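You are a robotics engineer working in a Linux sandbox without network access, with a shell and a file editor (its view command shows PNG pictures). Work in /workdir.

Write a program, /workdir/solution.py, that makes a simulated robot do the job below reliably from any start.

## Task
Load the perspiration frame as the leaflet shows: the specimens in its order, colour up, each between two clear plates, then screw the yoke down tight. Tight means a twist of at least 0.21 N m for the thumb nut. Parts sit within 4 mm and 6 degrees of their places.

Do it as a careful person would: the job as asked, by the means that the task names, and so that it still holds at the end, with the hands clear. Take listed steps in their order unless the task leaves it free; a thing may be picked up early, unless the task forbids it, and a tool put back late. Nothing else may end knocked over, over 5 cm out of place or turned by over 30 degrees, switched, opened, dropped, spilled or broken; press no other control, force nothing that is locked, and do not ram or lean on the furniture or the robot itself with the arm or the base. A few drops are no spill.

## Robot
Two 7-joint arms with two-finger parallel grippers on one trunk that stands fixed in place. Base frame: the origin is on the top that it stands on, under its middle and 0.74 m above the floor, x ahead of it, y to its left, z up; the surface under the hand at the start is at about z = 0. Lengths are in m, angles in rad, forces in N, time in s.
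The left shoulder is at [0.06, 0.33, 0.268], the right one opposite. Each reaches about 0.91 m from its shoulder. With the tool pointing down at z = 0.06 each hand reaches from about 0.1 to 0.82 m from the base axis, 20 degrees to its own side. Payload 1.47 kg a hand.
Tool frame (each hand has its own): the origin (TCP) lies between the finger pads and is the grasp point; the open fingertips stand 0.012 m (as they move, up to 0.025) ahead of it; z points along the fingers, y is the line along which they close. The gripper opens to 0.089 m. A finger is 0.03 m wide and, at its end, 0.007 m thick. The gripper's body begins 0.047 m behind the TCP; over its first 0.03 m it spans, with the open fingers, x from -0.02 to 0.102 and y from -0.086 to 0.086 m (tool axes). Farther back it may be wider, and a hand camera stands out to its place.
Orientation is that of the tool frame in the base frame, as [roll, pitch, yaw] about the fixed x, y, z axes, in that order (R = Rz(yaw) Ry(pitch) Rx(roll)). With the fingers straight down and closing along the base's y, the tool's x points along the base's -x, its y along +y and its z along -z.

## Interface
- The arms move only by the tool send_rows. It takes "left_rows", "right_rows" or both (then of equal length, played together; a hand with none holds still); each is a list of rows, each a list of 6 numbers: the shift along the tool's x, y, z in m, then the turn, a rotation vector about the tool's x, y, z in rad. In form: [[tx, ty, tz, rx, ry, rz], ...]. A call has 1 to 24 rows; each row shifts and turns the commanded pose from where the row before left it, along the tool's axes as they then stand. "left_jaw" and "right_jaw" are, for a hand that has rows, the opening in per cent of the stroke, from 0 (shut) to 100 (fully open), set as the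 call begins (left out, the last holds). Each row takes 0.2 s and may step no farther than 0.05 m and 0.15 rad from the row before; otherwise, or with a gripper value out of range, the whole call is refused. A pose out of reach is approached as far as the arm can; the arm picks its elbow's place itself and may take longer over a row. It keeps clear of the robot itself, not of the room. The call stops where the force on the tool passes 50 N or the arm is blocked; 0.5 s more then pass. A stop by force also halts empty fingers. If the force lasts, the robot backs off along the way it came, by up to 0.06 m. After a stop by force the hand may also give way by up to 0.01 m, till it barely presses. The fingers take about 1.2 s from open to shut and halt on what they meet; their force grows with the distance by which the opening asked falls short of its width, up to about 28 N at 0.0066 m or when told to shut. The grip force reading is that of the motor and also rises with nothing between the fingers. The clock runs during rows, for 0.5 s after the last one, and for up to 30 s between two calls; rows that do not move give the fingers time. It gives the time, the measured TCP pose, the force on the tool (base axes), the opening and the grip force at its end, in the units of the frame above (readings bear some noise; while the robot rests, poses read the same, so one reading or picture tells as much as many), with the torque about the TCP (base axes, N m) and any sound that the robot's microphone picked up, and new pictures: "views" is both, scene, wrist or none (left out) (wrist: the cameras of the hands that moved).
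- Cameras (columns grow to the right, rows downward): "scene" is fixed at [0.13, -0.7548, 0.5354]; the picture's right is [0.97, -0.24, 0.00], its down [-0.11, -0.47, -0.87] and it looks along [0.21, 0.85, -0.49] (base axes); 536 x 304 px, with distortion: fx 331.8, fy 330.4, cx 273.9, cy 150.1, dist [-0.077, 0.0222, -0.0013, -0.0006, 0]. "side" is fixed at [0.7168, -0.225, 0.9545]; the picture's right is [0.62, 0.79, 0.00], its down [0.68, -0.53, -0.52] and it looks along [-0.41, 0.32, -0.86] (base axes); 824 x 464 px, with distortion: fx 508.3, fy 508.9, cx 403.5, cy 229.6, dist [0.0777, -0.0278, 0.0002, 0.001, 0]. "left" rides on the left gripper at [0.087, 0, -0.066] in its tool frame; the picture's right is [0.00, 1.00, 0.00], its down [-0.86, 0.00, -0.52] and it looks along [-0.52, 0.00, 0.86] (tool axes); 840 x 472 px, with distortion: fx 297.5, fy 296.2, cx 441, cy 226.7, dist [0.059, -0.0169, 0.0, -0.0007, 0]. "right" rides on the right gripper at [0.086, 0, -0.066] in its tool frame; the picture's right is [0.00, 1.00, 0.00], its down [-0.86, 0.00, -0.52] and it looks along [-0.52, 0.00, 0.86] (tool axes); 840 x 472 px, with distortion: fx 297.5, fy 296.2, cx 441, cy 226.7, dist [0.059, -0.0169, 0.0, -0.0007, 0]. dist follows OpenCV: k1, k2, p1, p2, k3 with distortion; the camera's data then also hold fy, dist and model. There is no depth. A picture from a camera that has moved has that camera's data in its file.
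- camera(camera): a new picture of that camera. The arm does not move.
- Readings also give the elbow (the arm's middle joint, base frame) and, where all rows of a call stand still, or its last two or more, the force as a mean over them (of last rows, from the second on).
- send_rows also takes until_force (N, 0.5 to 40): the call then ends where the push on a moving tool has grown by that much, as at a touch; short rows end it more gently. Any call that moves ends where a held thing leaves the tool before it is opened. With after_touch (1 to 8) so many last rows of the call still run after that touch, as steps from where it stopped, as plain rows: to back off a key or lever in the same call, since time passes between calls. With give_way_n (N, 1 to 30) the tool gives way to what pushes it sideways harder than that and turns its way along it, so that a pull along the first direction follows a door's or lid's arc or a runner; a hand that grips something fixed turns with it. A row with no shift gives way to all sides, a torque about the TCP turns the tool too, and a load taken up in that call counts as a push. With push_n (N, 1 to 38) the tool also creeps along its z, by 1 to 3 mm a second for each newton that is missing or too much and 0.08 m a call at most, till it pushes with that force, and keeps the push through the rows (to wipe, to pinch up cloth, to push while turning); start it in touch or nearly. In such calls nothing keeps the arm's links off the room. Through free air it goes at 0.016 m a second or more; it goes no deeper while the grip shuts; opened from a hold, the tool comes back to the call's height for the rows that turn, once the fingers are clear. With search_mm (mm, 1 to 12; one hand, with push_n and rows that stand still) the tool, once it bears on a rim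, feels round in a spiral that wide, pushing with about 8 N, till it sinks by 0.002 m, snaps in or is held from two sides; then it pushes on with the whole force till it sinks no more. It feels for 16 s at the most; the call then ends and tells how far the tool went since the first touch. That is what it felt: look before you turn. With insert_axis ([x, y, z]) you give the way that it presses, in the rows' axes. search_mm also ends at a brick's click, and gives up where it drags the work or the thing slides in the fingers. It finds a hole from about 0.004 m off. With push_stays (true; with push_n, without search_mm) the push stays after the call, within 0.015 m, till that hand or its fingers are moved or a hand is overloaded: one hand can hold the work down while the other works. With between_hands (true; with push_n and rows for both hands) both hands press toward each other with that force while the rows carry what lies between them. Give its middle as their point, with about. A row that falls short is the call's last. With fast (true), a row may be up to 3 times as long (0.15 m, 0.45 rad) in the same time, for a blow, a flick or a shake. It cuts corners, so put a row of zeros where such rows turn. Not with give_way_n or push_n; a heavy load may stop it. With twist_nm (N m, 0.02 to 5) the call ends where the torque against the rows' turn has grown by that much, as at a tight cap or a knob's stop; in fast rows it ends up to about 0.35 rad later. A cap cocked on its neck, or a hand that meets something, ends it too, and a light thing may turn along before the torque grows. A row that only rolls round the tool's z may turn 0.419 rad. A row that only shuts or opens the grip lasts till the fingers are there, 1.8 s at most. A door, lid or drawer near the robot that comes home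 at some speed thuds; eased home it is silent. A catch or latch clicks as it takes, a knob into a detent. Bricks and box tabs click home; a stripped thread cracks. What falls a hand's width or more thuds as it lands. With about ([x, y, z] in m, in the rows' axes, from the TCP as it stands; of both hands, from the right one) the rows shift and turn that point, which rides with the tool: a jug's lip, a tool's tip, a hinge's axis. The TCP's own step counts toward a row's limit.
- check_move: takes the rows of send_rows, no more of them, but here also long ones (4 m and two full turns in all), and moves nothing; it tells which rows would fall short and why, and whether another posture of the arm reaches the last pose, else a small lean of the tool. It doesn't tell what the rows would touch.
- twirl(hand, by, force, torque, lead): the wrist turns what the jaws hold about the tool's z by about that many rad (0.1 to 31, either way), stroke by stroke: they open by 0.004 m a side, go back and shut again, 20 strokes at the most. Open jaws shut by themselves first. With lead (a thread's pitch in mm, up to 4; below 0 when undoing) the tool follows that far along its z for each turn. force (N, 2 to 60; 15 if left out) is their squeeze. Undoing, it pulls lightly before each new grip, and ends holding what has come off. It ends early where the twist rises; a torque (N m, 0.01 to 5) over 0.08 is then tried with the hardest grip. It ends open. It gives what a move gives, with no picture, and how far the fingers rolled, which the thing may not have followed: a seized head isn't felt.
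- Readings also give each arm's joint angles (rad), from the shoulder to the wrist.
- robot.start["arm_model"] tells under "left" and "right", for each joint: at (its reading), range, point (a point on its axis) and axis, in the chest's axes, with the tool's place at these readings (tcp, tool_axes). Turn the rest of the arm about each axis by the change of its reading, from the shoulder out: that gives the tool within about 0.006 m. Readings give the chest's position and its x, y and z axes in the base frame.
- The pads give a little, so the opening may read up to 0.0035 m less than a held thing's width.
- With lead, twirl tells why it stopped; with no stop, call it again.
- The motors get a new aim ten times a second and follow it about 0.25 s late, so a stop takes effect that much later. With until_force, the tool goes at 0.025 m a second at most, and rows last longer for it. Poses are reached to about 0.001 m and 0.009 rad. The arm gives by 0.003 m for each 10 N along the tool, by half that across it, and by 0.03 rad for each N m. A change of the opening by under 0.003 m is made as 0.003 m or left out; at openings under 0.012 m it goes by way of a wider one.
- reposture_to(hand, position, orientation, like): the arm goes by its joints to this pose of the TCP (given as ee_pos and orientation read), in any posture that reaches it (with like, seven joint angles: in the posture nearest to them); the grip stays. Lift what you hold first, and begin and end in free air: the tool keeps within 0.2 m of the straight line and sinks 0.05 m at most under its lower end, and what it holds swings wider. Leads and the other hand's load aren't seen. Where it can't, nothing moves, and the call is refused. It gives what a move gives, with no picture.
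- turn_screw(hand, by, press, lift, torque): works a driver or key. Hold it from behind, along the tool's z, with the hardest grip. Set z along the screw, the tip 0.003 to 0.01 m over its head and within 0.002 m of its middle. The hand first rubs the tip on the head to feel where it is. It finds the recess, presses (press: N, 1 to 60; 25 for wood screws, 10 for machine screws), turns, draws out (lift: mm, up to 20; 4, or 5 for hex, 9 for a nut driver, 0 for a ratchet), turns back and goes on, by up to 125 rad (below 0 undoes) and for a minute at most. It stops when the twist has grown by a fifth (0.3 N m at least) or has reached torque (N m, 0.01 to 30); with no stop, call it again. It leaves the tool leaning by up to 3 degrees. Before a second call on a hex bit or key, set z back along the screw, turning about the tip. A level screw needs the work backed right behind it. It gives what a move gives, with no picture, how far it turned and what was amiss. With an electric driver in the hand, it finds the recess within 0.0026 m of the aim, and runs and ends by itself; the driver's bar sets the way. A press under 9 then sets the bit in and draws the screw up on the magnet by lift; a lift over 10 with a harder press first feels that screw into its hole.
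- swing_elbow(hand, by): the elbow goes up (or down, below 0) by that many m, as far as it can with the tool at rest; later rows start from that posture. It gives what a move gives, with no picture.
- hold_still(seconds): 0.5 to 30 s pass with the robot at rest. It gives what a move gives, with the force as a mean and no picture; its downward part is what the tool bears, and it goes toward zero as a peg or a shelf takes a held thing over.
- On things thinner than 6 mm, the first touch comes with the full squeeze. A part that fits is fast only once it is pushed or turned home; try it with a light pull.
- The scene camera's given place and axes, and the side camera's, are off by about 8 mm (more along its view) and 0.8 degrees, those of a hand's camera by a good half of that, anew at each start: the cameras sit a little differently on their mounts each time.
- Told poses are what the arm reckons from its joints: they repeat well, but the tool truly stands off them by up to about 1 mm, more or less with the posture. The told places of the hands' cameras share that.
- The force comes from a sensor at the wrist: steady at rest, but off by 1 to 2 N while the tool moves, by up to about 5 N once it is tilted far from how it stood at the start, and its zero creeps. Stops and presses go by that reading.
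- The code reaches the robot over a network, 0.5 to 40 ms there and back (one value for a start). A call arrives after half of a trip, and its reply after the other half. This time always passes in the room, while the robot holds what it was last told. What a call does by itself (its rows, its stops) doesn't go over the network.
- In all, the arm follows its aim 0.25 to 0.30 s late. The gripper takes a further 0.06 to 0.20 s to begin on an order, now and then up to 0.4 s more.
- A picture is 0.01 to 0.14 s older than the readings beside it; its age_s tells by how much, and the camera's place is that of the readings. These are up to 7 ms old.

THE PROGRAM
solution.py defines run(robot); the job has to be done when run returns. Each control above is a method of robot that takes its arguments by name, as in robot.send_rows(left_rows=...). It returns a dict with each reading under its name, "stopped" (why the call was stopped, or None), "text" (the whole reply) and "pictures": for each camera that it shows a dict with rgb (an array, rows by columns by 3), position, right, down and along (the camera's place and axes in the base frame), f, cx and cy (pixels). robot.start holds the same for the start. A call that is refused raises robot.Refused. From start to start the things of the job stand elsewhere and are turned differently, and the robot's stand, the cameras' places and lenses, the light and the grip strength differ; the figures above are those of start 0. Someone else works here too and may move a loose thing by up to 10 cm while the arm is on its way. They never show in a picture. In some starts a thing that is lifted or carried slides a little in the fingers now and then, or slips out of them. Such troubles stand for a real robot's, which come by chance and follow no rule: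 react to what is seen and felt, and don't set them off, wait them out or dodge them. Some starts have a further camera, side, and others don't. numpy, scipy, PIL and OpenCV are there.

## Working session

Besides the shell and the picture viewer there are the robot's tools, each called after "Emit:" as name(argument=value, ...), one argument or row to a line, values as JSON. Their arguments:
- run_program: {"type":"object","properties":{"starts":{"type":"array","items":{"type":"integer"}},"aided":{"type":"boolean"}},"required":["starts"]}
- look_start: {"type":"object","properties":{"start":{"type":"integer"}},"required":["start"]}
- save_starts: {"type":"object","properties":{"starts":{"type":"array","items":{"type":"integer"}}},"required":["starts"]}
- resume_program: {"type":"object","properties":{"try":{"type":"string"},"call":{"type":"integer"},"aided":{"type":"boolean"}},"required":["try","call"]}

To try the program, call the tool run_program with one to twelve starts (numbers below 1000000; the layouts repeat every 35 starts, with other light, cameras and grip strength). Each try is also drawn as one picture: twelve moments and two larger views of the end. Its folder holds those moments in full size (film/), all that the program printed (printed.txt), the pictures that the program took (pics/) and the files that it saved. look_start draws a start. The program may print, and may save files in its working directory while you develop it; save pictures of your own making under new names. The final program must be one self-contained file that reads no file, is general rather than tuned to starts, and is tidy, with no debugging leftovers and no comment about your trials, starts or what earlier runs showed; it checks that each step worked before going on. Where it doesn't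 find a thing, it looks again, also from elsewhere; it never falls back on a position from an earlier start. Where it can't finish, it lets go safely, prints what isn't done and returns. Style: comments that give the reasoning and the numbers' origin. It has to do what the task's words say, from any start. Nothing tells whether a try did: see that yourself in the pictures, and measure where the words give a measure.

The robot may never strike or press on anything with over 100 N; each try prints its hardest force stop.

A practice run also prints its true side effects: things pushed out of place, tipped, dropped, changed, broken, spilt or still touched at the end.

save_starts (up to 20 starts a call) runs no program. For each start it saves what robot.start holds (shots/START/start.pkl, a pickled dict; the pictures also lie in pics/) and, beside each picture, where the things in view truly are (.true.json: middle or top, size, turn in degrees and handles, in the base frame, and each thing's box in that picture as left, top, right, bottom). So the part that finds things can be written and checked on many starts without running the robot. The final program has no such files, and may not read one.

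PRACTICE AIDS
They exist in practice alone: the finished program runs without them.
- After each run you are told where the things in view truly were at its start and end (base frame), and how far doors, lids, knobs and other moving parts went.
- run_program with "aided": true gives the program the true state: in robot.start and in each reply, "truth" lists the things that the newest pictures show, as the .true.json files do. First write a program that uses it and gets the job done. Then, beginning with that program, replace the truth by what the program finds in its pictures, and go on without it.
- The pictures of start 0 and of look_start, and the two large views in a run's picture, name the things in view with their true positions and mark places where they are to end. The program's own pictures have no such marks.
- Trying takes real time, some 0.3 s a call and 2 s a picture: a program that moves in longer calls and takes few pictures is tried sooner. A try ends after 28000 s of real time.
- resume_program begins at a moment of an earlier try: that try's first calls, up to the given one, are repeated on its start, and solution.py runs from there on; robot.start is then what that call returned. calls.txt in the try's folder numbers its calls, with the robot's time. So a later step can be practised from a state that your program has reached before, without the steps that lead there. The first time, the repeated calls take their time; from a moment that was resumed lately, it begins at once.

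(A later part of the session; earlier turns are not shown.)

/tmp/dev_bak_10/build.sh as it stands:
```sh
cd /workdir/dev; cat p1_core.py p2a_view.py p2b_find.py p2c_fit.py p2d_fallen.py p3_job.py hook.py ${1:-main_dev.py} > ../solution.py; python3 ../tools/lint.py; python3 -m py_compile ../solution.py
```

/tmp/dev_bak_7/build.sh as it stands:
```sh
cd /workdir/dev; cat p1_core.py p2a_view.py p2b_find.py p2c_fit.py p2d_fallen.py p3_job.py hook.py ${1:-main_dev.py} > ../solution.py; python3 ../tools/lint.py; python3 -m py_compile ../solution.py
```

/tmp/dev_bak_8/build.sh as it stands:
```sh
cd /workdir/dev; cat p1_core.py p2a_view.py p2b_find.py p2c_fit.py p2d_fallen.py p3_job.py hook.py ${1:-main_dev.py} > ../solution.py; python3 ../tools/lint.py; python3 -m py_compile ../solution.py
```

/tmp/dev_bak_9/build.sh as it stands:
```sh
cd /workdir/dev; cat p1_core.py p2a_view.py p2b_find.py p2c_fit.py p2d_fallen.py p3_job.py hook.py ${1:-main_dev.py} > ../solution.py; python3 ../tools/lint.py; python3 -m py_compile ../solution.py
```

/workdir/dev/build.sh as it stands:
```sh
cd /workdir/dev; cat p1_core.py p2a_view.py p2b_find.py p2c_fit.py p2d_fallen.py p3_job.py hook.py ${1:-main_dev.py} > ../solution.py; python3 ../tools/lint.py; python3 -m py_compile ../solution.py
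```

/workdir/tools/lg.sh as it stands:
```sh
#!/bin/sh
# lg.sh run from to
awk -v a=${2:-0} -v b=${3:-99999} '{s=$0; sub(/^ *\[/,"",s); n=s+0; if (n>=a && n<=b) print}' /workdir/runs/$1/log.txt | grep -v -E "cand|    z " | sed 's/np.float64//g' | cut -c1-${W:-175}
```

```bash
cd /workdir; W=150 tools/lg.sh 052_start152 700 1010 | grep -v "check:\|cand\|IK\|calib\|repost\|frame [01]\|holds" | cut -c1-150 | head -70; W=170 tools/lg.sh 052_start162 285 345 | grep -v "cand\|IK\|calib\|frame [01]\|holds" | head -20
```

```text
  [701] send_rows stopped: stopped in row 6 (left hand): the held thing left the tool
  [701] heard: thud
[701]   NOTE the thumb nut has slipped out of the fingers
[701]   DROPPED thumb nut [426.6 -20.2 139.7 179.9  -0.    0.2]
[713]   RECOVER thumb nut -0.29 [-62.6  -0.9  85.8] [0. 0.] | true [-165.3  125.7] foot -85.9 yaw 68.7 tilt 180
[713] LAY nut
[716]   size thumb nut [0.82 0.79] [ 1.6 -1.9  2.5 -0.8  0.   0. ] | true [-0.4  1.7] foot -2.5 yaw 54.0 tilt 180
[719]   size thumb nut [0.55 0.83] [0.3 1.5 1.9 1.7 0.1 0. ] | true [-0.7  0.4] foot -1.9 yaw 54.0 tilt 180
[721]   low False [0.3 0.3 1.3 0.  0.  0. ]
[728]   NOTE set aside [373.6 680.3   0.4] 0.0288
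[734]   NOTE turn over [361.3 680.1  26.8 161.1  -0.   80.3] [-0.5  0.4  0.8] [-0.5   0.46 -0.66  2.42  1.81  1.07 -2.64]
[735]   NOTE gap 29.6 [ 2.2 -3.   0.2]
[739]   NOTE stand 29.6 [-1.5 -0.2 -1.6] [ 0.06  0.94 -0.9   1.69  0.34  1.25 -0.93]
[742]   NOTE turn over [364.3 680.1  32.8 161.1  -0.   80.3] [ 0.7 -0.2 -0.2] [-0.6   0.4  -0.55  2.42  1.78  0.99 -2.63]
[743]   NOTE gap 29.6 [ 2.3 -3.5 -0.3]
[747]   NOTE stand 29.6 [-0.8 -0.4 -2. ] [ 0.    0.88 -0.82  1.69  0.25  1.23 -0.87]
[758]   RECOVER thumb nut 2.66 [   8.5 -581.    -1.2] [0. 0.] | true [-0.4  0.6] foot 1.2 yaw 55.7 tilt 0
[761]   size thumb nut [0.95 0.51] [-0.4 -0.1 -0.1  0.  -0.1 -0. ] | true [0.  0.7] foot 1.3 yaw 55.7 tilt 0
[764]   size thumb nut [0.98 0.37] [-0.1  0.1 -0.7  0.5 -0.2  0. ] | true [0.2 0.7] foot 0.7 yaw 55.7 tilt 0
[768]   low False [-0.6  0.2  1.5  0.2  0.2  0.4]
[773]   aim 0.98 [ 0.1 -0.5 -0.2  0.   0.  -0. ] 0.98 [ 0.1 -0.5 -0.3  0.1  0.1 -0. ] | true [-0.9  0. ] foot -0.0 yaw 11.6 tilt 1
[778]   nut give_way_n [-0.96  0.09 -4.39] | true [-1.  -0.4] foot -0.0 yaw 12.8 tilt 0
[779]   twirl 0.0625 0.05 False 2.007 2 2.0
[781] LAY nut
[784]   size thumb nut [0.88 0.43] [ 0.5  0.3 -2.  -0.1  0.3  0. ] | true [-1.7 -1.4] foot 2.0 yaw 48.0 tilt 0
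[787]   size thumb nut [0.9  0.39] [-0.2 -0.6 -0.5 -0.3  0.3  0. ] | true [-1.5 -0.8] foot 0.5 yaw 48.0 tilt 0
[789]   low False [-0.5 -0.3  0.5 -0.  -0.1  0.1]
  [793] send_rows stopped: stopped in row 9 (left hand): the held thing left the tool
  [793] heard: thud
[793]   NOTE the thumb nut has slipped out of the fingers
[793]   DROPPED thumb nut [ 443.9  -49.5  140.3 -132.5  121.7    0. ]
[804]   RECOVER thumb nut 2.61 [-256.6  119.    -1.1] [0. 0.] | true [ 0.7 -0.1] foot 0.7 yaw -57.1 tilt 0
[804] LAY nut
[807]   size thumb nut [0.85 0.45] [ 0.2 -0.5 -0.2 -0.1 -0.3 -0. ] | true [0.6 0.4] foot 0.9 yaw -57.1 tilt 0
[810]   size thumb nut [0.98 0.27] [-0.1  0.6 -0.5 -0.3 -0.3  0. ] | true [ 0.7 -0.2] foot 0.5 yaw -57.1 tilt 0
[814]   low False [-0.2 -0.5  2.7 -0.1  0.2 -0.2]
  [818] send_rows stopped: stopped in row 6 (left hand): the held thing left the tool
  [818] heard: thud
[818]   NOTE the thumb nut has slipped out of the fingers
[818]   DROPPED thumb nut [353.8  45.  139.6 123.9 129.9   0.4]
[830]   RECOVER thumb nut 1.09 [67.7 -1.  81.1] [10. 21.] | true [-1.3  0.4] foot 4.2 yaw 67.8 tilt 0
[830] LAY nut
[833]   size thumb nut [0.72 0.73] [-1.1  0.6  5.1  0.5  0.4  0. ] | true [-1.8  0.2] foot -5.1 yaw -41.0 tilt 180
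[836]   size thumb nut [0.45 0.72] [-0.7  0.6  1.8  0.4  0.6 -0. ] | true [-1.1 -0.4] foot -1.8 yaw -41.0 tilt 180
[839]   low True [-0.6  0.  -5.8 -0.2 -0.   0.2]
[839]   pick failed 0.0445
[851]   RECOVER thumb nut 2.76 [-12.7 219.1  -1.8] [0. 0.] | true [0.7 0.1] foot 1.9 yaw -26.1 tilt 180
[851]   NOTE pull clear [24.75 24.75  0.  ] 173 161
[851]   NOTE shove thumb nut [-17.6 -30.3   1.9   0.    0.    0. ] 4
[857]     dragged [-0.   0.1 -1.9  0.1  0.2 -0. ] [-0.8 -0.8  6.6]
[868]   RECOVER thumb nut 2.68 [-28.8 190.   -1. ] [0. 0.] | true [1.2 1.1] foot 1.0 yaw -26.3 tilt 180
[868]   NOTE pull clear [70.  0.  0.] 123 122
[868]   NOTE shove thumb nut [-67.7 -17.8   1.    0.    0.    0. ] 4
[876]     dragged [-0.9  0.3  1.1 -0.  -0.   0.3] [ 0.3 -1.3  0.7]
[887]   RECOVER thumb nut 2.68 [-70.6 183.9   1. ] [0. 0.] | true [39.4  7.7] foot 1.9 yaw -26.2 tilt 180
[887]   NOTE pull clear [0. 0. 0.] 63 63
[890]   size thumb nut [0.78 0.48] [ 0.6 -0.2 -0.1  0.   0.4  0. ] | true [38.8  7.8] foot 2.1 yaw -26.2 tilt 180
[893]   size thumb nut [0.45 0.54] [ 0.4 -0.2  1.1  0.1 -1.4  0. ] | true [38.6  8. ] foot -1.1 yaw -26.2 tilt 180
[898]   low False [-0.2  0.   1.9  0.  -0.1  0.1]
[913]   aim 0.45 [-0.  -0.5 -0.2  0.   0.  -0. ] 0.4 [-4.  -0.6  3.   0.   0.2 -0. ] | true [0.9 0.4] foot -0.4 yaw -18.5 tilt 180
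[917]   nut give_way_n [ 0.33 -0.23  0.29] | true [ 0.4 -0.5] foot -0.8 yaw -16.5 tilt 177
  [918] send_rows stopped: stopped in row 10 (left hand): it sank and bears again, or is held from two sides
[918]   nut search_mm [ -0.97   1.87 -11.91] | true [0.7 0.6] foot 0.4 yaw -16.4 tilt 179
[922]   aim 0.25 [ 0.4  0.1 -0.1 -0.   0.   0. ] 0.5 [-4.1  0.   3.6 -0.  -0.2  0. ] | true [5.1 0. ] foot -4.1 yaw -16.9 tilt 178
[926]   nut give_way_n [ 0.57 -0.36  3.78] | true [ 4.8 -0.1] foot -4.4 yaw -16.9 tilt 178
[927]   nut search_mm [0.47 2.84 3.38] | true [ 5.1 -0.2] foot -4.0 yaw -16.7 tilt 177
[931]   aim 0.5 [ 0.1  0.   0.1 -0.  -0.   0. ] 0.5 [ 0.1  0.   0.1 -0.  -0.2  0. ] | true [4.4 0.4] foot -4.7 yaw -16.7 tilt 177
[935]   nut give_way_n [ 0.33 -0.52  3.47] | true [5.1 0.2] foot -4.0 yaw -16.7 tilt 176
[936]   nut search_mm [ 3.63 -0.62  3.37] | true [5.1 0. ] foot -5.0 yaw -15.9 tilt 176
[937]   NOTE the nut doesn't go onto its stud
[289]   aim 0.88 [-0.1 -0.2  0.3  0.  -0.3 -0.3] 0.92 [-0.1 -0.2  0.1  0.  -0.4 -0.3] | true [2.3 0.1] foot 0.1 yaw 0.1 tilt 0
[303]   lowered [ 0.   0.   1.7 -0.1 -0.1 -0.2]
[306]   laid | true [-1.8  0.4] foot 0.4 yaw 1.3 tilt 0
[307]   inspect 0.85 [-0.1  0.4 -0.3  0.   0.   1.1] | true [-1.5 -0.3] foot 0.2 yaw 0.3 tilt 0
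[307] LAY clear plate
[311]   reposture right [-0.11 -0.77  0.35  2.64  0.25  1.25 -2.98] inf 0.0
  [314] reposture right [-0.11 -0.77  0.35  2.64  0.25  1.25 -2.98] [-0.051, -0.754, 0.297, 2.639, 0.216, 1.244, -2.944]
[317]   reposture right [ 0.05 -0.73  0.14  2.64  0.1   1.22  2.63] inf 0.0
[325]   RECOVER clear plate 2.47 [ 358.1 -148.4   11.1] [ 1. -1.] | true [0.4 1.4] foot 0.6 yaw -0.8 tilt 0
[325]   reposture right [ 0.36  0.64 -0.27  1.21  0.28  1.12  2.58] inf 0.0
[327]   reposture right [ 0.01  0.63  0.26  1.22 -0.08  1.1   2.76] inf 1.2
[329]   NOTE the right hand finds no way there
[332] LAY clear plate
[338]   reposture right [-0.12 -0.77  0.36  2.64  0.26  1.25 -2.97] inf 0.0
  [341] reposture right [-0.12 -0.77  0.36  2.64  0.26  1.25 -2.97] [-0.052, -0.759, 0.304, 2.641, 0.218, 1.243, -2.929]
[344]   RECOVER clear plate 2.46 [ 358.6 -149.7   10.8] [ 1. -1.] | true [0.4 1.8] foot 1.0 yaw -0.9 tilt 0
[344]   reposture right [ 0.12 -0.73  0.12  2.64  0.09  1.22  0.34] inf 0.0
```

```bash
cd /workdir; W=150 tools/lg.sh 052_start157 620 720 | grep -v "check:\|cand\|IK\|calib\|repost\|holds" | cut -c1-150 | head -34; sh dev/build.sh
```

```text
[622]   size yoke [0.87] [-3.9 -1.1  2.  -0.1  0.8  1.3] | true [ 1.1 -0.3] foot -2.0 yaw -0.8 tilt 0
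[625]   size yoke [0.87] [-0.5  0.4  1.5 -0.   0.5 -0.1] | true [ 1.5 -0.6] foot -1.5 yaw -0.7 tilt 0
[627]   low False [-0.5  0.   0.1  0.1  0.1 -0. ]
[632]   aim 0.93 [-0.8  0.2  0.8 -0.  -0.1  0.2] 0.9 [-0.8  0.2  1.1 -0.   0.1  0.2] | true [ 1.3 -0.6] foot -1.3 yaw -0.1 tilt 0
[632]   frame 0.99 [-0.3 -0.1  0.9  0.1] | true [ 0.6 -0.6] foot 0.1 yaw -0.1 tilt 0
[642]   lowered [-0.5 -0.8  6.6 -0.1  0.2 -0.1]
[645]   laid | true [ 0.9 -1.6] foot 5.5 yaw -0.1 tilt 0
[645] LAY nut
[648]   size thumb nut [0.92 0.54] [-1.6 -4.4 -2.3 -0.1 -0.3 -0. ] | true [ 1.6 -0.8] foot 2.3 yaw -25.0 tilt 0
[651]   size thumb nut [0.9  0.38] [ 0.7 -0.9 -1.  -0.1 -0.4  0. ] | true [0.8 0.2] foot 1.0 yaw -25.0 tilt 0
[653]   low False [-0.2 -0.5  0.1 -0.1 -0.1 -0.1]
[658]   aim 1.0 [-0.6  0.2 -0.4 -0.   0.   0. ] 1.0 [-0.3  0.2 -0.7  0.   0.   0. ] | true [ 0.5 -0.9] foot 0.4 yaw 19.0 tilt 0
[658]   frame 0.58 [-0.1  2.9  0.2 -0.1] | true [ 0.7 -3.6] foot -0.1 yaw 0.0 tilt 0
[662]   nut give_way_n [ 0.36 -0.21 -4.66] | true [ 0.2 -0.8] foot 0.8 yaw 15.0 tilt 0
[663]   twirl 0.0625 0.05 False 2.007 2 2.0
[665] LAY nut
[668]   size thumb nut [0.9  0.53] [-5.9 -8.7 -3.6  0.   0.3 -0. ] | true [-0.7 -0.3] foot 3.6 yaw 86.0 tilt 0
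[671]   size thumb nut [1.   0.47] [-1.3  0.5 -0.5 -0.1  0.2 -0. ] | true [ 0.6 -0.8] foot 0.5 yaw 86.0 tilt 0
[673]   low False [-0.5 -0.5  0.1  0.1 -0.1  0.2]
[681]   aim 1.0 [-0.5  0.2 -0.1 -0.  -0.  -0. ] 1.0 [-0.3  0.2 -0.4 -0.  -0.2  0. ] | true [ 0.7 -0.2] foot 0.4 yaw 85.8 tilt 0
[681]   frame 0.96 [ 0.3  0.4  0.  -0. ] | true [ 0.  -0.1] foot 0.1 yaw -0.1 tilt 0
[686]   nut give_way_n [ 0.09  0.24 -4.83] | true [0.4 0.3] foot 0.9 yaw 83.9 tilt 0
[687]   twirl -0.0625 0.05 False 2.007 3 2.0
[692]   on stud 0.82 h 6.4 [-0.6  0.5 -0.5] | true [-0.1 -1. ] foot 1.0 yaw 81.0 tilt 0
[695]   twirl 0.0625 0.05 False 14.992 6 17.0
[701]   on stud 0.82 h 3.5 [-0.6  0.4 -0.4] | true [-0.2 -0.9] foot 0.9 yaw -61.0 tilt 0
[704]   twirl 0.0625 0.05 False 14.207 6 31.2
[710]   on stud 1.0 h 6.5 [-0.4  0.  -0.4] | true [0.5 0.3] foot 0.9 yaw -31.1 tilt 0
[713]   twirl -0.0625 0.05 False 15.01 6 17.0
[718]   on stud 1.0 h 3.8 [-0.7 -0.  -0.1] | true [0.8 0.4] foot 0.6 yaw 14.9 tilt 0
```

```bash
cd /workdir && ls dev && sh dev/build.sh && wc -l solution.py && ls runs | tail -3
```

```text
_resume.py
build.sh
ex1.py
ex2.py
ex3.py
ex4.py
ex5.py
ex6.py
ex7.py
final.sh
geo.py
geo1.py
geo2.py
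geo3.py
hook.py
lib0.py
m_nut.py
m_probe.py
m_tow.py
m_turn.py
main_dev.py
main_final.py
offline.py
p1_core.py
p2a_view.py
p2b_find.py
p2c_fit.py
p2d_fallen.py
p3_job.py
r1.py
r2.py
r3.py
r4.py
r5.py
r6.py
r7.py
r8.py
r9.py
r9.tpl
r_two.py
resume.py
t_bare.py
t_bare2.py
t_bundle.py
t_cal.py
t_eval.py
t_far.py
t_find.py
t_fit.py
t_fit2.py
t_force.py
t_frame.py
t_ik.py
t_ik2.py
t_insp.py
t_lay.py
t_leaf.py
t_loc0.py
t_map.py
t_near.py
t_nut.py
t_plan.py
t_prof.py
t_prof2.py
t_room.py
t_show.py
t_sim.py
t_state.py
t_v.py
2660 solution.py
054_start51
055_start144
056_start144
```

Emit:
run_program(
  starts=[164,165,166,167,168,169,170,171,172,173,174,175],
  aided=true,
)

```text
start 164: the program ran to its end; ended at 1686 s after 902 calls; force stops 0; side effects: none; picture: runs/057_start164/film.png
truly, at the start (base frame, m): frame base middle [0.207, -0.19, 0.045], turned 176.0 degrees; acrylic plate middle [0.154, -0.024, 0.015], turned -9.0 degrees; webbing specimen middle [0.258, -0.482, 0.013], turned -21.0 degrees; acrylic plate middle [0.168, 0.064, 0.015], turned -9.0 degrees; webbing specimen middle [0.309, -0.346, 0.013], turned -21.0 degrees; acrylic plate middle [0.182, 0.153, 0.015], turned -9.0 degrees; webbing specimen middle [0.232, -0.551, 0.013], turned -21.0 degrees; acrylic plate middle [0.459, 0.083, 0.015], turned 3.0 degrees; webbing specimen middle [0.283, -0.414, 0.013], turned -21.0 degrees; acrylic plate middle [0.454, 0.173, 0.015], turned 3.0 degrees; pressure plate middle [0.455, -0.023, 0.023], turned 61.0 degrees; yoke bar middle [0.408, -0.237, 0.004], turned -94.0 degrees; thumb nut middle [0.442, -0.376, 0.008], turned -89.0 degrees; thumb nut middle [0.41, -0.531, 0.008], turned -4.0 degrees; plate rest middle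 [0.168, 0.064, 0.006], turned -99.0 degrees; plate rest middle [0.459, 0.083, 0.006], turned -87.0 degrees
truly, at the end (base frame, m): frame base middle [0.273, -0.139, 0.045], turned -153.0 degrees; acrylic plate middle [0.273, -0.139, 0.031], turned 27.0 degrees; webbing specimen middle [0.273, -0.138, 0.02], turned -153.0 degrees; acrylic plate middle [0.272, -0.139, 0.024], turned 27.0 degrees; webbing specimen middle [0.273, -0.138, 0.028], turned 27.0 degrees; acrylic plate middle [0.273, -0.139, 0.046], turned -152.0 degrees; webbing specimen middle [0.273, -0.138, 0.035], turned 27.0 degrees; acrylic plate middle [0.274, -0.137, 0.016], turned 27.0 degrees; webbing specimen middle [0.272, -0.137, 0.042], turned 25.0 degrees; acrylic plate middle [0.272, -0.139, 0.039], turned 28.0 degrees; pressure plate middle [0.273, -0.139, 0.06], turned 28.0 degrees; yoke bar middle [0.273, -0.139, 0.075], turned 27.0 degrees; thumb nut middle [0.329, -0.11, 0.087], turned -45.0 degrees; thumb nut middle [0.217, -0.167, 0.086], turned -7.0 degrees; plate rest middle [0.273, -0.444, 0.006], turned -111.0 degrees
the red specimen has slipped out of the fingers; looking again
the red specimen has slipped out of the fingers; looking again
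the green specimen has slipped out of the fingers; looking again
the pressure plate has slipped out of the fingers; looking again
the thumb nut has slipped out of the fingers; looking again
DONE
real 1053

start 165: the program ran to its end; ended at 1546 s after 800 calls; force stops 0; side effects: none; picture: runs/057_start165/film.png
truly, at the start (base frame, m): frame base middle [0.288, 0.217, 0.045], turned -86.0 degrees; acrylic plate middle [0.205, 0.388, 0.015], turned 6.0 degrees; webbing specimen middle [0.181, -0.134, 0.013], turned -20.0 degrees; acrylic plate middle [0.196, 0.478, 0.015], turned 6.0 degrees; webbing specimen middle [0.23, 0.003, 0.013], turned -20.0 degrees; acrylic plate middle [0.187, 0.568, 0.015], turned 6.0 degrees; webbing specimen middle [0.156, -0.203, 0.013], turned -20.0 degrees; acrylic plate middle [0.442, 0.514, 0.015], turned -8.0 degrees; webbing specimen middle [0.205, -0.065, 0.013], turned -20.0 degrees; acrylic plate middle [0.455, 0.603, 0.015], turned -8.0 degrees; pressure plate middle [0.429, 0.425, 0.023], turned -8.0 degrees; yoke bar middle [0.441, 0.131, 0.004], turned 118.0 degrees; thumb nut middle [0.454, 0.253, 0.008], turned -33.0 degrees; thumb nut middle [0.4, -0.136, 0.008], turned 77.0 degrees; plate rest middle [0.442, 0.514, 0.006], turned -98.0 degrees; plate rest middle [0.196, 0.478, 0.006], turned -84.0 degrees
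truly, at the end (base frame, m): frame base middle [0.287, 0.217, 0.045], turned -86.0 degrees; acrylic plate middle [0.287, 0.218, 0.046], turned -87.0 degrees; webbing specimen middle [0.288, 0.217, 0.02], turned 94.0 degrees; acrylic plate middle [0.287, 0.217, 0.039], turned -86.0 degrees; webbing specimen middle [0.287, 0.218, 0.028], turned 94.0 degrees; acrylic plate middle [0.286, 0.218, 0.031], turned -86.0 degrees; webbing specimen middle [0.285, 0.218, 0.035], turned 94.0 degrees; acrylic plate middle [0.288, 0.217, 0.024], turned 94.0 degrees; webbing specimen middle [0.288, 0.217, 0.042], turned 93.0 degrees; acrylic plate middle [0.288, 0.216, 0.016], turned -86.0 degrees; pressure plate middle [0.287, 0.217, 0.06], turned -86.0 degrees; yoke bar middle [0.287, 0.218, 0.074], turned 94.0 degrees; thumb nut middle [0.283, 0.28, 0.086], turned -100.0 degrees; thumb nut middle [0.291, 0.155, 0.086], turned -85.0 degrees; plate rest middle [0.442, 0.514, 0.006], turned -98.0 degrees; plate rest middle [0.196, 0.478, 0.006], turned -84.0 degrees
the yellow specimen has slipped out of the fingers; looking again
the clear plate has slipped out of the fingers; looking again
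the green specimen has slipped out of the fingers; looking again
the yoke has slipped out of the fingers; looking again
DONE
real 967

start 166: the program ran to its end; ended at 1698 s after 885 calls; force stops 0; side effects: none; picture: runs/057_start166/film.png
truly, at the start (base frame, m): frame base middle [0.222, 0.264, 0.045], turned 145.0 degrees; acrylic plate middle [0.095, 0.454, 0.015], turned -24.0 degrees; webbing specimen middle [0.184, -0.059, 0.013], turned -13.0 degrees; acrylic plate middle [0.132, 0.536, 0.015], turned -24.0 degrees; webbing specimen middle [0.217, 0.084, 0.013], turned -13.0 degrees; acrylic plate middle [0.169, 0.618, 0.015], turned -24.0 degrees; webbing specimen middle [0.167, -0.13, 0.013], turned -13.0 degrees; acrylic plate middle [0.423, 0.498, 0.015], turned -4.0 degrees; webbing specimen middle [0.201, 0.013, 0.013], turned -13.0 degrees; acrylic plate middle [0.429, 0.588, 0.015], turned -4.0 degrees; pressure plate middle [0.397, 0.407, 0.023], turned 5.0 degrees; yoke bar middle [0.382, -0.034, 0.004], turned -172.0 degrees; thumb nut middle [0.373, 0.168, 0.008], turned -136.0 degrees; thumb nut middle [0.413, -0.161, 0.008], turned 140.0 degrees; leaflet middle [0.606, 0.13, 0.133], turned -90.0 degrees; plate rest middle [0.423, 0.498, 0.006], turned -94.0 degrees
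truly, at the end (base frame, m): frame base middle [0.342, 0.281, 0.045], turned -176.0 degrees; acrylic plate middle [0.341, 0.28, 0.046], turned -176.0 degrees; webbing specimen middle [0.342, 0.28, 0.02], turned 4.0 degrees; acrylic plate middle [0.342, 0.282, 0.039], turned -176.0 degrees; webbing specimen middle [0.343, 0.282, 0.028], turned 3.0 degrees; acrylic plate middle [0.343, 0.282, 0.031], turned -177.0 degrees; webbing specimen middle [0.342, 0.282, 0.035], turned 4.0 degrees; acrylic plate middle [0.342, 0.281, 0.024], turned 4.0 degrees; webbing specimen middle [0.342, 0.281, 0.042], turned -177.0 degrees; acrylic plate middle [0.341, 0.28, 0.016], turned -176.0 degrees; pressure plate middle [0.342, 0.28, 0.06], turned 4.0 degrees; yoke bar middle [0.342, 0.28, 0.074], turned -176.0 degrees; thumb nut middle [0.279, 0.277, 0.086], turned -87.0 degrees; thumb nut middle [0.404, 0.285, 0.086], turned -25.0 degrees; plate rest middle [0.423, 0.498, 0.006], turned -94.0 degrees; plate rest middle [0.132, 0.536, 0.006], turned -114.0 degrees
the blue specimen has slipped out of the fingers; looking again
the blue specimen has slipped out of the fingers; looking again
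the blue specimen has slipped out of the fingers; looking again
the clear plate has slipped out of the fingers; looking again
DONE
real 1043

start 167: the program ran to its end; ended at 1612 s after 907 calls; force stops 0; side effects: none; picture: runs/057_start167/film.png
truly, at the start (base frame, m): frame base middle [0.295, 0.119, 0.045], turned -94.0 degrees; acrylic plate middle [0.227, 0.32, 0.015], turned 16.0 degrees; webbing specimen middle [0.233, -0.194, 0.013], turned -10.0 degrees; acrylic plate middle [0.203, 0.407, 0.015], turned 16.0 degrees; webbing specimen middle [0.258, -0.05, 0.013], turned -10.0 degrees; acrylic plate middle [0.179, 0.494, 0.015], turned 16.0 degrees; webbing specimen middle [0.221, -0.266, 0.013], turned -10.0 degrees; acrylic plate middle [0.461, 0.407, 0.015], turned -17.0 degrees; webbing specimen middle [0.246, -0.122, 0.013], turned -10.0 degrees; acrylic plate middle [0.487, 0.492, 0.015], turned -17.0 degrees; pressure plate middle [0.434, 0.321, 0.023], turned -17.0 degrees; yoke bar middle [0.453, 0.204, 0.004], turned -158.0 degrees; thumb nut middle [0.188, 0.097, 0.008], turned 41.0 degrees; thumb nut middle [0.467, -0.05, 0.008], turned 117.0 degrees; leaflet middle [0.64, -0.089, 0.133], turned -87.0 degrees; plate rest middle [0.203, 0.407, 0.006], turned -74.0 degrees
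truly, at the end (base frame, m): frame base middle [0.295, 0.119, 0.045], turned -94.0 degrees; acrylic plate middle [0.295, 0.119, 0.039], turned -94.0 degrees; webbing specimen middle [0.297, 0.12, 0.02], turned 86.0 degrees; acrylic plate middle [0.295, 0.12, 0.046], turned -94.0 degrees; webbing specimen middle [0.296, 0.12, 0.028], turned 86.0 degrees; acrylic plate middle [0.295, 0.119, 0.031], turned -95.0 degrees; webbing specimen middle [0.293, 0.118, 0.035], turned 86.0 degrees; acrylic plate middle [0.296, 0.12, 0.024], turned -94.0 degrees; webbing specimen middle [0.295, 0.119, 0.042], turned 86.0 degrees; acrylic plate middle [0.296, 0.12, 0.016], turned -94.0 degrees; pressure plate middle [0.296, 0.12, 0.06], turned -94.0 degrees; yoke bar middle [0.295, 0.12, 0.074], turned -94.0 degrees; thumb nut middle [0.29, 0.057, 0.086], turned -165.0 degrees; thumb nut middle [0.299, 0.182, 0.086], turned 95.0 degrees
DONE
real 1035

start 168: the program ran to its end; ended at 1290 s after 668 calls; force stops 0; side effects: none; picture: runs/057_start168/film.png
truly, at the start (base frame, m): frame base middle [0.171, 0.157, 0.045], turned -173.0 degrees; acrylic plate middle [0.296, 0.314, 0.015], turned 6.0 degrees; webbing specimen middle [0.274, -0.159, 0.013], turned 13.0 degrees; acrylic plate middle [0.287, 0.403, 0.015], turned 6.0 degrees; webbing specimen middle [0.241, -0.017, 0.013], turned 13.0 degrees; acrylic plate middle [0.278, 0.493, 0.015], turned 6.0 degrees; webbing specimen middle [0.29, -0.23, 0.013], turned 13.0 degrees; acrylic plate middle [0.449, 0.424, 0.015], turned 0.0 degrees; webbing specimen middle [0.257, -0.088, 0.013], turned 13.0 degrees; acrylic plate middle [0.449, 0.514, 0.015], turned 0.0 degrees; pressure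 plate middle [0.441, 0.322, 0.023], turned 30.0 degrees; yoke bar middle [0.428, 0.116, 0.004], turned -53.0 degrees; thumb nut middle [0.401, -0.11, 0.008], turned 146.0 degrees; thumb nut middle [0.472, -0.066, 0.008], turned 31.0 degrees; leaflet middle [0.66, 0.023, 0.133], turned -90.0 degrees; plate rest middle [0.449, 0.424, 0.006], turned -90.0 degrees
truly, at the end (base frame, m): frame base middle [0.207, 0.138, 0.045], turned -155.0 degrees; acrylic plate middle [0.206, 0.138, 0.039], turned 25.0 degrees; webbing specimen middle [0.207, 0.137, 0.02], turned 24.0 degrees; acrylic plate middle [0.207, 0.138, 0.046], turned -156.0 degrees; webbing specimen middle [0.207, 0.138, 0.028], turned 25.0 degrees; acrylic plate middle [0.207, 0.137, 0.031], turned -155.0 degrees; webbing specimen middle [0.207, 0.138, 0.035], turned 24.0 degrees; acrylic plate middle [0.207, 0.137, 0.024], turned 25.0 degrees; webbing specimen middle [0.207, 0.138, 0.042], turned 24.0 degrees; acrylic plate middle [0.207, 0.137, 0.016], turned 25.0 degrees; pressure plate middle [0.207, 0.137, 0.06], turned 24.0 degrees; yoke bar middle [0.206, 0.137, 0.075], turned 25.0 degrees; thumb nut middle [0.263, 0.164, 0.086], turned -85.0 degrees; thumb nut middle [0.15, 0.112, 0.087], turned 60.0 degrees
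the clear plate has slipped out of the fingers; looking again
DONE
real 825

start 169: the program ran to its end; ended at 1217 s after 661 calls; force stops 0; side effects: none; picture: runs/057_start169/film.png
truly, at the start (base frame, m): frame base middle [0.186, 0.191, 0.045], turned 121.0 degrees; acrylic plate middle [0.287, 0.392, 0.015], turned 1.0 degrees; webbing specimen middle [0.246, -0.118, 0.013], turned -5.0 degrees; acrylic plate middle [0.285, 0.482, 0.015], turned 1.0 degrees; webbing specimen middle [0.257, 0.028, 0.013], turned -5.0 degrees; acrylic plate middle [0.283, 0.572, 0.015], turned 1.0 degrees; webbing specimen middle [0.24, -0.191, 0.013], turned -5.0 degrees; acrylic plate middle [0.434, 0.439, 0.015], turned 7.0 degrees; webbing specimen middle [0.252, -0.045, 0.013], turned -5.0 degrees; acrylic plate middle [0.423, 0.528, 0.015], turned 7.0 degrees; pressure plate middle [0.444, 0.35, 0.023], turned 7.0 degrees; yoke bar middle [0.111, -0.12, 0.004], turned -59.0 degrees; thumb nut middle [0.384, 0.106, 0.008], turned 106.0 degrees; thumb nut middle [0.466, 0.138, 0.008], turned -130.0 degrees; plate rest middle [0.285, 0.482, 0.006], turned -89.0 degrees; plate rest middle [0.434, 0.439, 0.006], turned -83.0 degrees
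truly, at the end (base frame, m): frame base middle [0.316, 0.212, 0.045], turned 178.0 degrees; acrylic plate middle [0.317, 0.212, 0.046], turned -2.0 degrees; webbing specimen middle [0.316, 0.213, 0.02], turned -2.0 degrees; acrylic plate middle [0.317, 0.213, 0.039], turned 178.0 degrees; webbing specimen middle [0.317, 0.212, 0.028], turned -2.0 degrees; acrylic plate middle [0.315, 0.213, 0.031], turned -2.0 degrees; webbing specimen middle [0.316, 0.212, 0.035], turned -2.0 degrees; acrylic plate middle [0.316, 0.213, 0.024], turned -2.0 degrees; webbing specimen middle [0.317, 0.212, 0.042], turned -2.0 degrees; acrylic plate middle [0.317, 0.212, 0.016], turned -2.0 degrees; pressure plate middle [0.316, 0.212, 0.06], turned -2.0 degrees; yoke bar middle [0.316, 0.212, 0.074], turned -2.0 degrees; thumb nut middle [0.379, 0.21, 0.086], turned 149.0 degrees; thumb nut middle [0.254, 0.214, 0.086], turned 146.0 degrees; plate rest middle [0.285, 0.482, 0.006], turned -89.0 degrees; plate rest middle [0.434, 0.439, 0.006], turned -83.0 degrees
the clear plate has slipped out of the fingers; looking again
the thumb nut has slipped out of the fingers; looking again
DONE
real 827

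start 170: the program ran to its end; ended at 1342 s after 700 calls; force stops 0; side effects: none; picture: runs/057_start170/film.png
truly, at the start (base frame, m): frame base middle [0.307, 0.111, 0.045], turned 118.0 degrees; acrylic plate middle [0.265, 0.322, 0.015], turned 14.0 degrees; webbing specimen middle [0.28, -0.222, 0.013], turned -5.0 degrees; acrylic plate middle [0.244, 0.41, 0.015], turned 14.0 degrees; webbing specimen middle [0.292, -0.076, 0.013], turned -5.0 degrees; acrylic plate middle [0.223, 0.497, 0.015], turned 14.0 degrees; webbing specimen middle [0.274, -0.295, 0.013], turned -5.0 degrees; acrylic plate middle [0.44, 0.413, 0.015], turned -6.0 degrees; webbing specimen middle [0.286, -0.149, 0.013], turned -5.0 degrees; acrylic plate middle [0.45, 0.502, 0.015], turned -6.0 degrees; pressure plate middle [0.431, 0.332, 0.023], turned -10.0 degrees; yoke bar middle [0.432, -0.104, 0.004], turned -100.0 degrees; thumb nut middle [0.401, -0.334, 0.008], turned -136.0 degrees; thumb nut middle [0.119, 0.048, 0.008], turned -2.0 degrees; plate rest middle [0.44, 0.413, 0.006], turned -96.0 degrees; leaflet middle [0.628, 0.11, 0.133], turned -88.0 degrees
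truly, at the end (base frame, m): frame base middle [0.307, 0.111, 0.045], turned 117.0 degrees; acrylic plate middle [0.308, 0.111, 0.031], turned -63.0 degrees; webbing specimen middle [0.307, 0.11, 0.02], turned 118.0 degrees; acrylic plate middle [0.307, 0.112, 0.046], turned -62.0 degrees; webbing specimen middle [0.309, 0.11, 0.028], turned -63.0 degrees; acrylic plate middle [0.308, 0.111, 0.039], turned -63.0 degrees; webbing specimen middle [0.307, 0.111, 0.035], turned 118.0 degrees; acrylic plate middle [0.308, 0.11, 0.024], turned -63.0 degrees; webbing specimen middle [0.308, 0.111, 0.042], turned -63.0 degrees; acrylic plate middle [0.307, 0.11, 0.016], turned -62.0 degrees; pressure plate middle [0.307, 0.111, 0.059], turned -63.0 degrees; yoke bar middle [0.307, 0.112, 0.074], turned -63.0 degrees; thumb nut middle [0.336, 0.056, 0.086], turned 21.0 degrees; thumb nut middle [0.278, 0.167, 0.086], turned 82.0 degrees
the clear plate has slipped out of the fingers; looking again
DONE
real 877

start 171: the program ran to its end; ended at 1460 s after 780 calls; force stops 0; side effects: none; picture: runs/057_start171/film.png
truly, at the start (base frame, m): frame base middle [0.273, 0.102, 0.045], turned 42.0 degrees; acrylic plate middle [0.27, 0.322, 0.015], turned -16.0 degrees; webbing specimen middle [0.269, -0.216, 0.013], turned -8.0 degrees; acrylic plate middle [0.295, 0.409, 0.015], turned -16.0 degrees; webbing specimen middle [0.29, -0.072, 0.013], turned -8.0 degrees; acrylic plate middle [0.319, 0.495, 0.015], turned -16.0 degrees; webbing specimen middle [0.258, -0.288, 0.013], turned -8.0 degrees; acrylic plate middle [0.472, 0.393, 0.015], turned -13.0 degrees; webbing specimen middle [0.279, -0.144, 0.013], turned -8.0 degrees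; acrylic plate middle [0.493, 0.48, 0.015], turned -13.0 degrees; pressure plate middle [0.451, 0.305, 0.023], turned -13.0 degrees; yoke bar middle [0.409, -0.244, 0.004], turned 93.0 degrees; thumb nut middle [0.407, 0.157, 0.008], turned 20.0 degrees; thumb nut middle [0.455, -0.109, 0.008], turned -178.0 degrees; leaflet middle [0.624, -0.046, 0.133], turned -90.0 degrees; plate rest middle [0.274, -0.18, 0.006], turned -98.0 degrees
truly, at the end (base frame, m): frame base middle [0.272, 0.102, 0.045], turned 42.0 degrees; acrylic plate middle [0.271, 0.102, 0.046], turned 43.0 degrees; webbing specimen middle [0.273, 0.102, 0.02], turned 43.0 degrees; acrylic plate middle [0.271, 0.102, 0.039], turned -137.0 degrees; webbing specimen middle [0.272, 0.102, 0.028], turned 42.0 degrees; acrylic plate middle [0.273, 0.103, 0.031], turned -138.0 degrees; webbing specimen middle [0.271, 0.102, 0.035], turned 43.0 degrees; acrylic plate middle [0.273, 0.103, 0.024], turned -137.0 degrees; webbing specimen middle [0.271, 0.103, 0.042], turned 43.0 degrees; acrylic plate middle [0.272, 0.103, 0.016], turned -137.0 degrees; pressure plate middle [0.273, 0.102, 0.06], turned -138.0 degrees; yoke bar middle [0.272, 0.102, 0.074], turned -138.0 degrees; thumb nut middle [0.318, 0.144, 0.086], turned -150.0 degrees; thumb nut middle [0.226, 0.06, 0.086], turned -5.0 degrees
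the green specimen has slipped out of the fingers; looking again
DONE
real 917

start 172: the program ran to its end; ended at 1318 s after 706 calls; force stops 0; side effects: none; picture: runs/057_start172/film.png
truly, at the start (base frame, m): frame base middle [0.24, -0.21, 0.045], turned 155.0 degrees; acrylic plate middle [0.215, 0.003, 0.015], turned 23.0 degrees; webbing specimen middle [0.219, -0.541, 0.013], turned -8.0 degrees; acrylic plate middle [0.18, 0.086, 0.015], turned 23.0 degrees; webbing specimen middle [0.24, -0.396, 0.013], turned -8.0 degrees; acrylic plate middle [0.144, 0.169, 0.015], turned 23.0 degrees; webbing specimen middle [0.208, -0.613, 0.013], turned -8.0 degrees; acrylic plate middle [0.466, 0.106, 0.015], turned 13.0 degrees; webbing specimen middle [0.229, -0.468, 0.013], turned -8.0 degrees; acrylic plate middle [0.446, 0.193, 0.015], turned 13.0 degrees; pressure plate middle [0.487, 0.018, 0.023], turned 13.0 degrees; yoke bar middle [0.444, -0.401, 0.004], turned -56.0 degrees; thumb nut middle [0.529, -0.564, 0.008], turned -26.0 degrees; thumb nut middle [0.47, -0.26, 0.008], turned -145.0 degrees; plate rest middle [0.466, 0.106, 0.006], turned -77.0 degrees; plate rest middle [0.18, 0.086, 0.006], turned -67.0 degrees
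truly, at the end (base frame, m): frame base middle [0.273, -0.196, 0.045], turned 135.0 degrees; acrylic plate middle [0.273, -0.196, 0.031], turned -44.0 degrees; webbing specimen middle [0.273, -0.196, 0.02], turned 136.0 degrees; acrylic plate middle [0.273, -0.196, 0.024], turned -45.0 degrees; webbing specimen middle [0.273, -0.196, 0.028], turned -45.0 degrees; acrylic plate middle [0.275, -0.196, 0.046], turned -45.0 degrees; webbing specimen middle [0.274, -0.196, 0.035], turned 135.0 degrees; acrylic plate middle [0.274, -0.196, 0.016], turned -45.0 degrees; webbing specimen middle [0.274, -0.196, 0.042], turned 135.0 degrees; acrylic plate middle [0.273, -0.196, 0.039], turned -45.0 degrees; pressure plate middle [0.273, -0.196, 0.06], turned -45.0 degrees; yoke bar middle [0.272, -0.196, 0.074], turned -45.0 degrees; thumb nut middle [0.318, -0.24, 0.086], turned 170.0 degrees; thumb nut middle [0.229, -0.152, 0.086], turned -76.0 degrees; plate rest middle [0.224, -0.505, 0.006], turned -98.0 degrees
DONE
real 860

start 173: the program ran to its end; ended at 1467 s after 724 calls; force stops 0; side effects: none; picture: runs/057_start173/film.png
truly, at the start (base frame, m): frame base middle [0.383, 0.15, 0.045], turned -179.0 degrees; acrylic plate middle [0.253, 0.347, 0.015], turned -6.0 degrees; webbing specimen middle [0.312, -0.155, 0.013], turned -1.0 degrees; acrylic plate middle [0.263, 0.437, 0.015], turned -6.0 degrees; webbing specimen middle [0.314, -0.009, 0.013], turned -1.0 degrees; acrylic plate middle [0.273, 0.526, 0.015], turned -6.0 degrees; webbing specimen middle [0.311, -0.228, 0.013], turned -1.0 degrees; acrylic plate middle [0.459, 0.391, 0.015], turned -7.0 degrees; webbing specimen middle [0.313, -0.082, 0.013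], turned -1.0 degrees; acrylic plate middle [0.47, 0.481, 0.015], turned -7.0 degrees; pressure plate middle [0.447, 0.302, 0.023], turned -7.0 degrees; yoke bar middle [0.115, 0.151, 0.004], turned 92.0 degrees; thumb nut middle [0.428, 0.05, 0.008], turned -48.0 degrees; thumb nut middle [0.4, -0.231, 0.008], turned 18.0 degrees; leaflet middle [0.587, -0.057, 0.133], turned -90.0 degrees; plate rest middle [0.459, 0.391, 0.006], turned -97.0 degrees
truly, at the end (base frame, m): frame base middle [0.383, 0.15, 0.045], turned -179.0 degrees; acrylic plate middle [0.383, 0.151, 0.046], turned 1.0 degrees; webbing specimen middle [0.385, 0.149, 0.02], turned -179.0 degrees; acrylic plate middle [0.384, 0.149, 0.039], turned 1.0 degrees; webbing specimen middle [0.384, 0.15, 0.028], turned 0.0 degrees; acrylic plate middle [0.383, 0.149, 0.031], turned 1.0 degrees; webbing specimen middle [0.384, 0.149, 0.035], turned 1.0 degrees; acrylic plate middle [0.384, 0.15, 0.024], turned 1.0 degrees; webbing specimen middle [0.384, 0.15, 0.042], turned 1.0 degrees; acrylic plate middle [0.384, 0.15, 0.016], turned 1.0 degrees; pressure plate middle [0.383, 0.15, 0.059], turned 1.0 degrees; yoke bar middle [0.383, 0.151, 0.074], turned 1.0 degrees; thumb nut middle [0.445, 0.151, 0.086], turned 49.0 degrees; thumb nut middle [0.32, 0.149, 0.086], turned 37.0 degrees; plate rest middle [0.263, 0.437, 0.006], turned -96.0 degrees
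the green specimen has slipped out of the fingers; looking again
DONE
real 922

start 174: the program ran to its end; ended at 1319 s after 739 calls; force stops 0; side effects: none; picture: runs/057_start174/film.png
truly, at the start (base frame, m): frame base middle [0.386, -0.205, 0.045], turned 178.0 degrees; acrylic plate middle [0.169, -0.068, 0.015], turned -12.0 degrees; webbing specimen middle [0.235, -0.555, 0.013], turned 4.0 degrees; acrylic plate middle [0.188, 0.02, 0.015], turned -12.0 degrees; webbing specimen middle [0.224, -0.409, 0.013], turned 4.0 degrees; acrylic plate middle [0.207, 0.107, 0.015], turned -12.0 degrees; webbing specimen middle [0.241, -0.628, 0.013], turned 4.0 degrees; acrylic plate middle [0.463, 0.111, 0.015], turned 0.0 degrees; webbing specimen middle [0.23, -0.482, 0.013], turned 4.0 degrees; acrylic plate middle [0.463, 0.201, 0.015], turned 0.0 degrees; pressure plate middle [0.464, 0.021, 0.023], turned 0.0 degrees; yoke bar middle [0.394, -0.444, 0.004], turned -99.0 degrees; thumb nut middle [0.324, -0.315, 0.008], turned -51.0 degrees; thumb nut middle [0.368, -0.566, 0.008], turned 171.0 degrees; plate rest middle [0.188, 0.02, 0.006], turned -102.0 degrees; plate rest middle [0.232, -0.519, 0.006], turned -86.0 degrees
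truly, at the end (base frame, m): frame base middle [0.386, -0.205, 0.045], turned 178.0 degrees; acrylic plate middle [0.387, -0.204, 0.039], turned 178.0 degrees; webbing specimen middle [0.387, -0.206, 0.02], turned 178.0 degrees; acrylic plate middle [0.387, -0.206, 0.024], turned -2.0 degrees; webbing specimen middle [0.388, -0.204, 0.028], turned -2.0 degrees; acrylic plate middle [0.386, -0.205, 0.016], turned 178.0 degrees; webbing specimen middle [0.387, -0.204, 0.035], turned 178.0 degrees; acrylic plate middle [0.386, -0.204, 0.031], turned 178.0 degrees; webbing specimen middle [0.387, -0.205, 0.042], turned -2.0 degrees; acrylic plate middle [0.385, -0.205, 0.046], turned -2.0 degrees; pressure plate middle [0.386, -0.204, 0.06], turned -2.0 degrees; yoke bar middle [0.386, -0.205, 0.075], turned -2.0 degrees; thumb nut middle [0.324, -0.203, 0.086], turned -142.0 degrees; thumb nut middle [0.449, -0.207, 0.087], turned -40.0 degrees; plate rest middle [0.232, -0.519, 0.006], turned -86.0 degrees
DONE
real 850

start 175: the program ran to its end; ended at 1406 s after 696 calls; force stops 0; side effects: none; picture: runs/057_start175/film.png
truly, at the start (base frame, m): frame base middle [0.297, 0.099, 0.045], turned -125.0 degrees; acrylic plate middle [0.26, 0.269, 0.015], turned 20.0 degrees; webbing specimen middle [0.263, -0.204, 0.013], turned -1.0 degrees; acrylic plate middle [0.228, 0.354, 0.015], turned 20.0 degrees; webbing specimen middle [0.266, -0.058, 0.013], turned -1.0 degrees; acrylic plate middle [0.197, 0.438, 0.015], turned 20.0 degrees; webbing specimen middle [0.262, -0.277, 0.013], turned -1.0 degrees; acrylic plate middle [0.459, 0.398, 0.015], turned 13.0 degrees; webbing specimen middle [0.265, -0.131, 0.013], turned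 -1.0 degrees; acrylic plate middle [0.438, 0.485, 0.015], turned 13.0 degrees; pressure plate middle [0.479, 0.31, 0.023], turned 13.0 degrees; yoke bar middle [0.449, -0.105, 0.004], turned -62.0 degrees; thumb nut middle [0.404, -0.258, 0.008], turned 9.0 degrees; thumb nut middle [0.443, 0.128, 0.008], turned -60.0 degrees; plate rest middle [0.459, 0.398, 0.006], turned -77.0 degrees; plate rest middle [0.228, 0.354, 0.006], turned -70.0 degrees
truly, at the end (base frame, m): frame base middle [0.297, 0.099, 0.045], turned -126.0 degrees; acrylic plate middle [0.298, 0.098, 0.031], turned 55.0 degrees; webbing specimen middle [0.298, 0.097, 0.02], turned 54.0 degrees; acrylic plate middle [0.297, 0.098, 0.046], turned -125.0 degrees; webbing specimen middle [0.298, 0.097, 0.028], turned 54.0 degrees; acrylic plate middle [0.298, 0.099, 0.039], turned -126.0 degrees; webbing specimen middle [0.298, 0.099, 0.035], turned 55.0 degrees; acrylic plate middle [0.298, 0.099, 0.024], turned -126.0 degrees; webbing specimen middle [0.298, 0.098, 0.042], turned 54.0 degrees; acrylic plate middle [0.298, 0.099, 0.016], turned -126.0 degrees; pressure plate middle [0.297, 0.098, 0.06], turned 55.0 degrees; yoke bar middle [0.297, 0.099, 0.074], turned 54.0 degrees; thumb nut middle [0.261, 0.048, 0.086], turned -10.0 degrees; thumb nut middle [0.333, 0.149, 0.086], turned 20.0 degrees
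DONE
real 915
```

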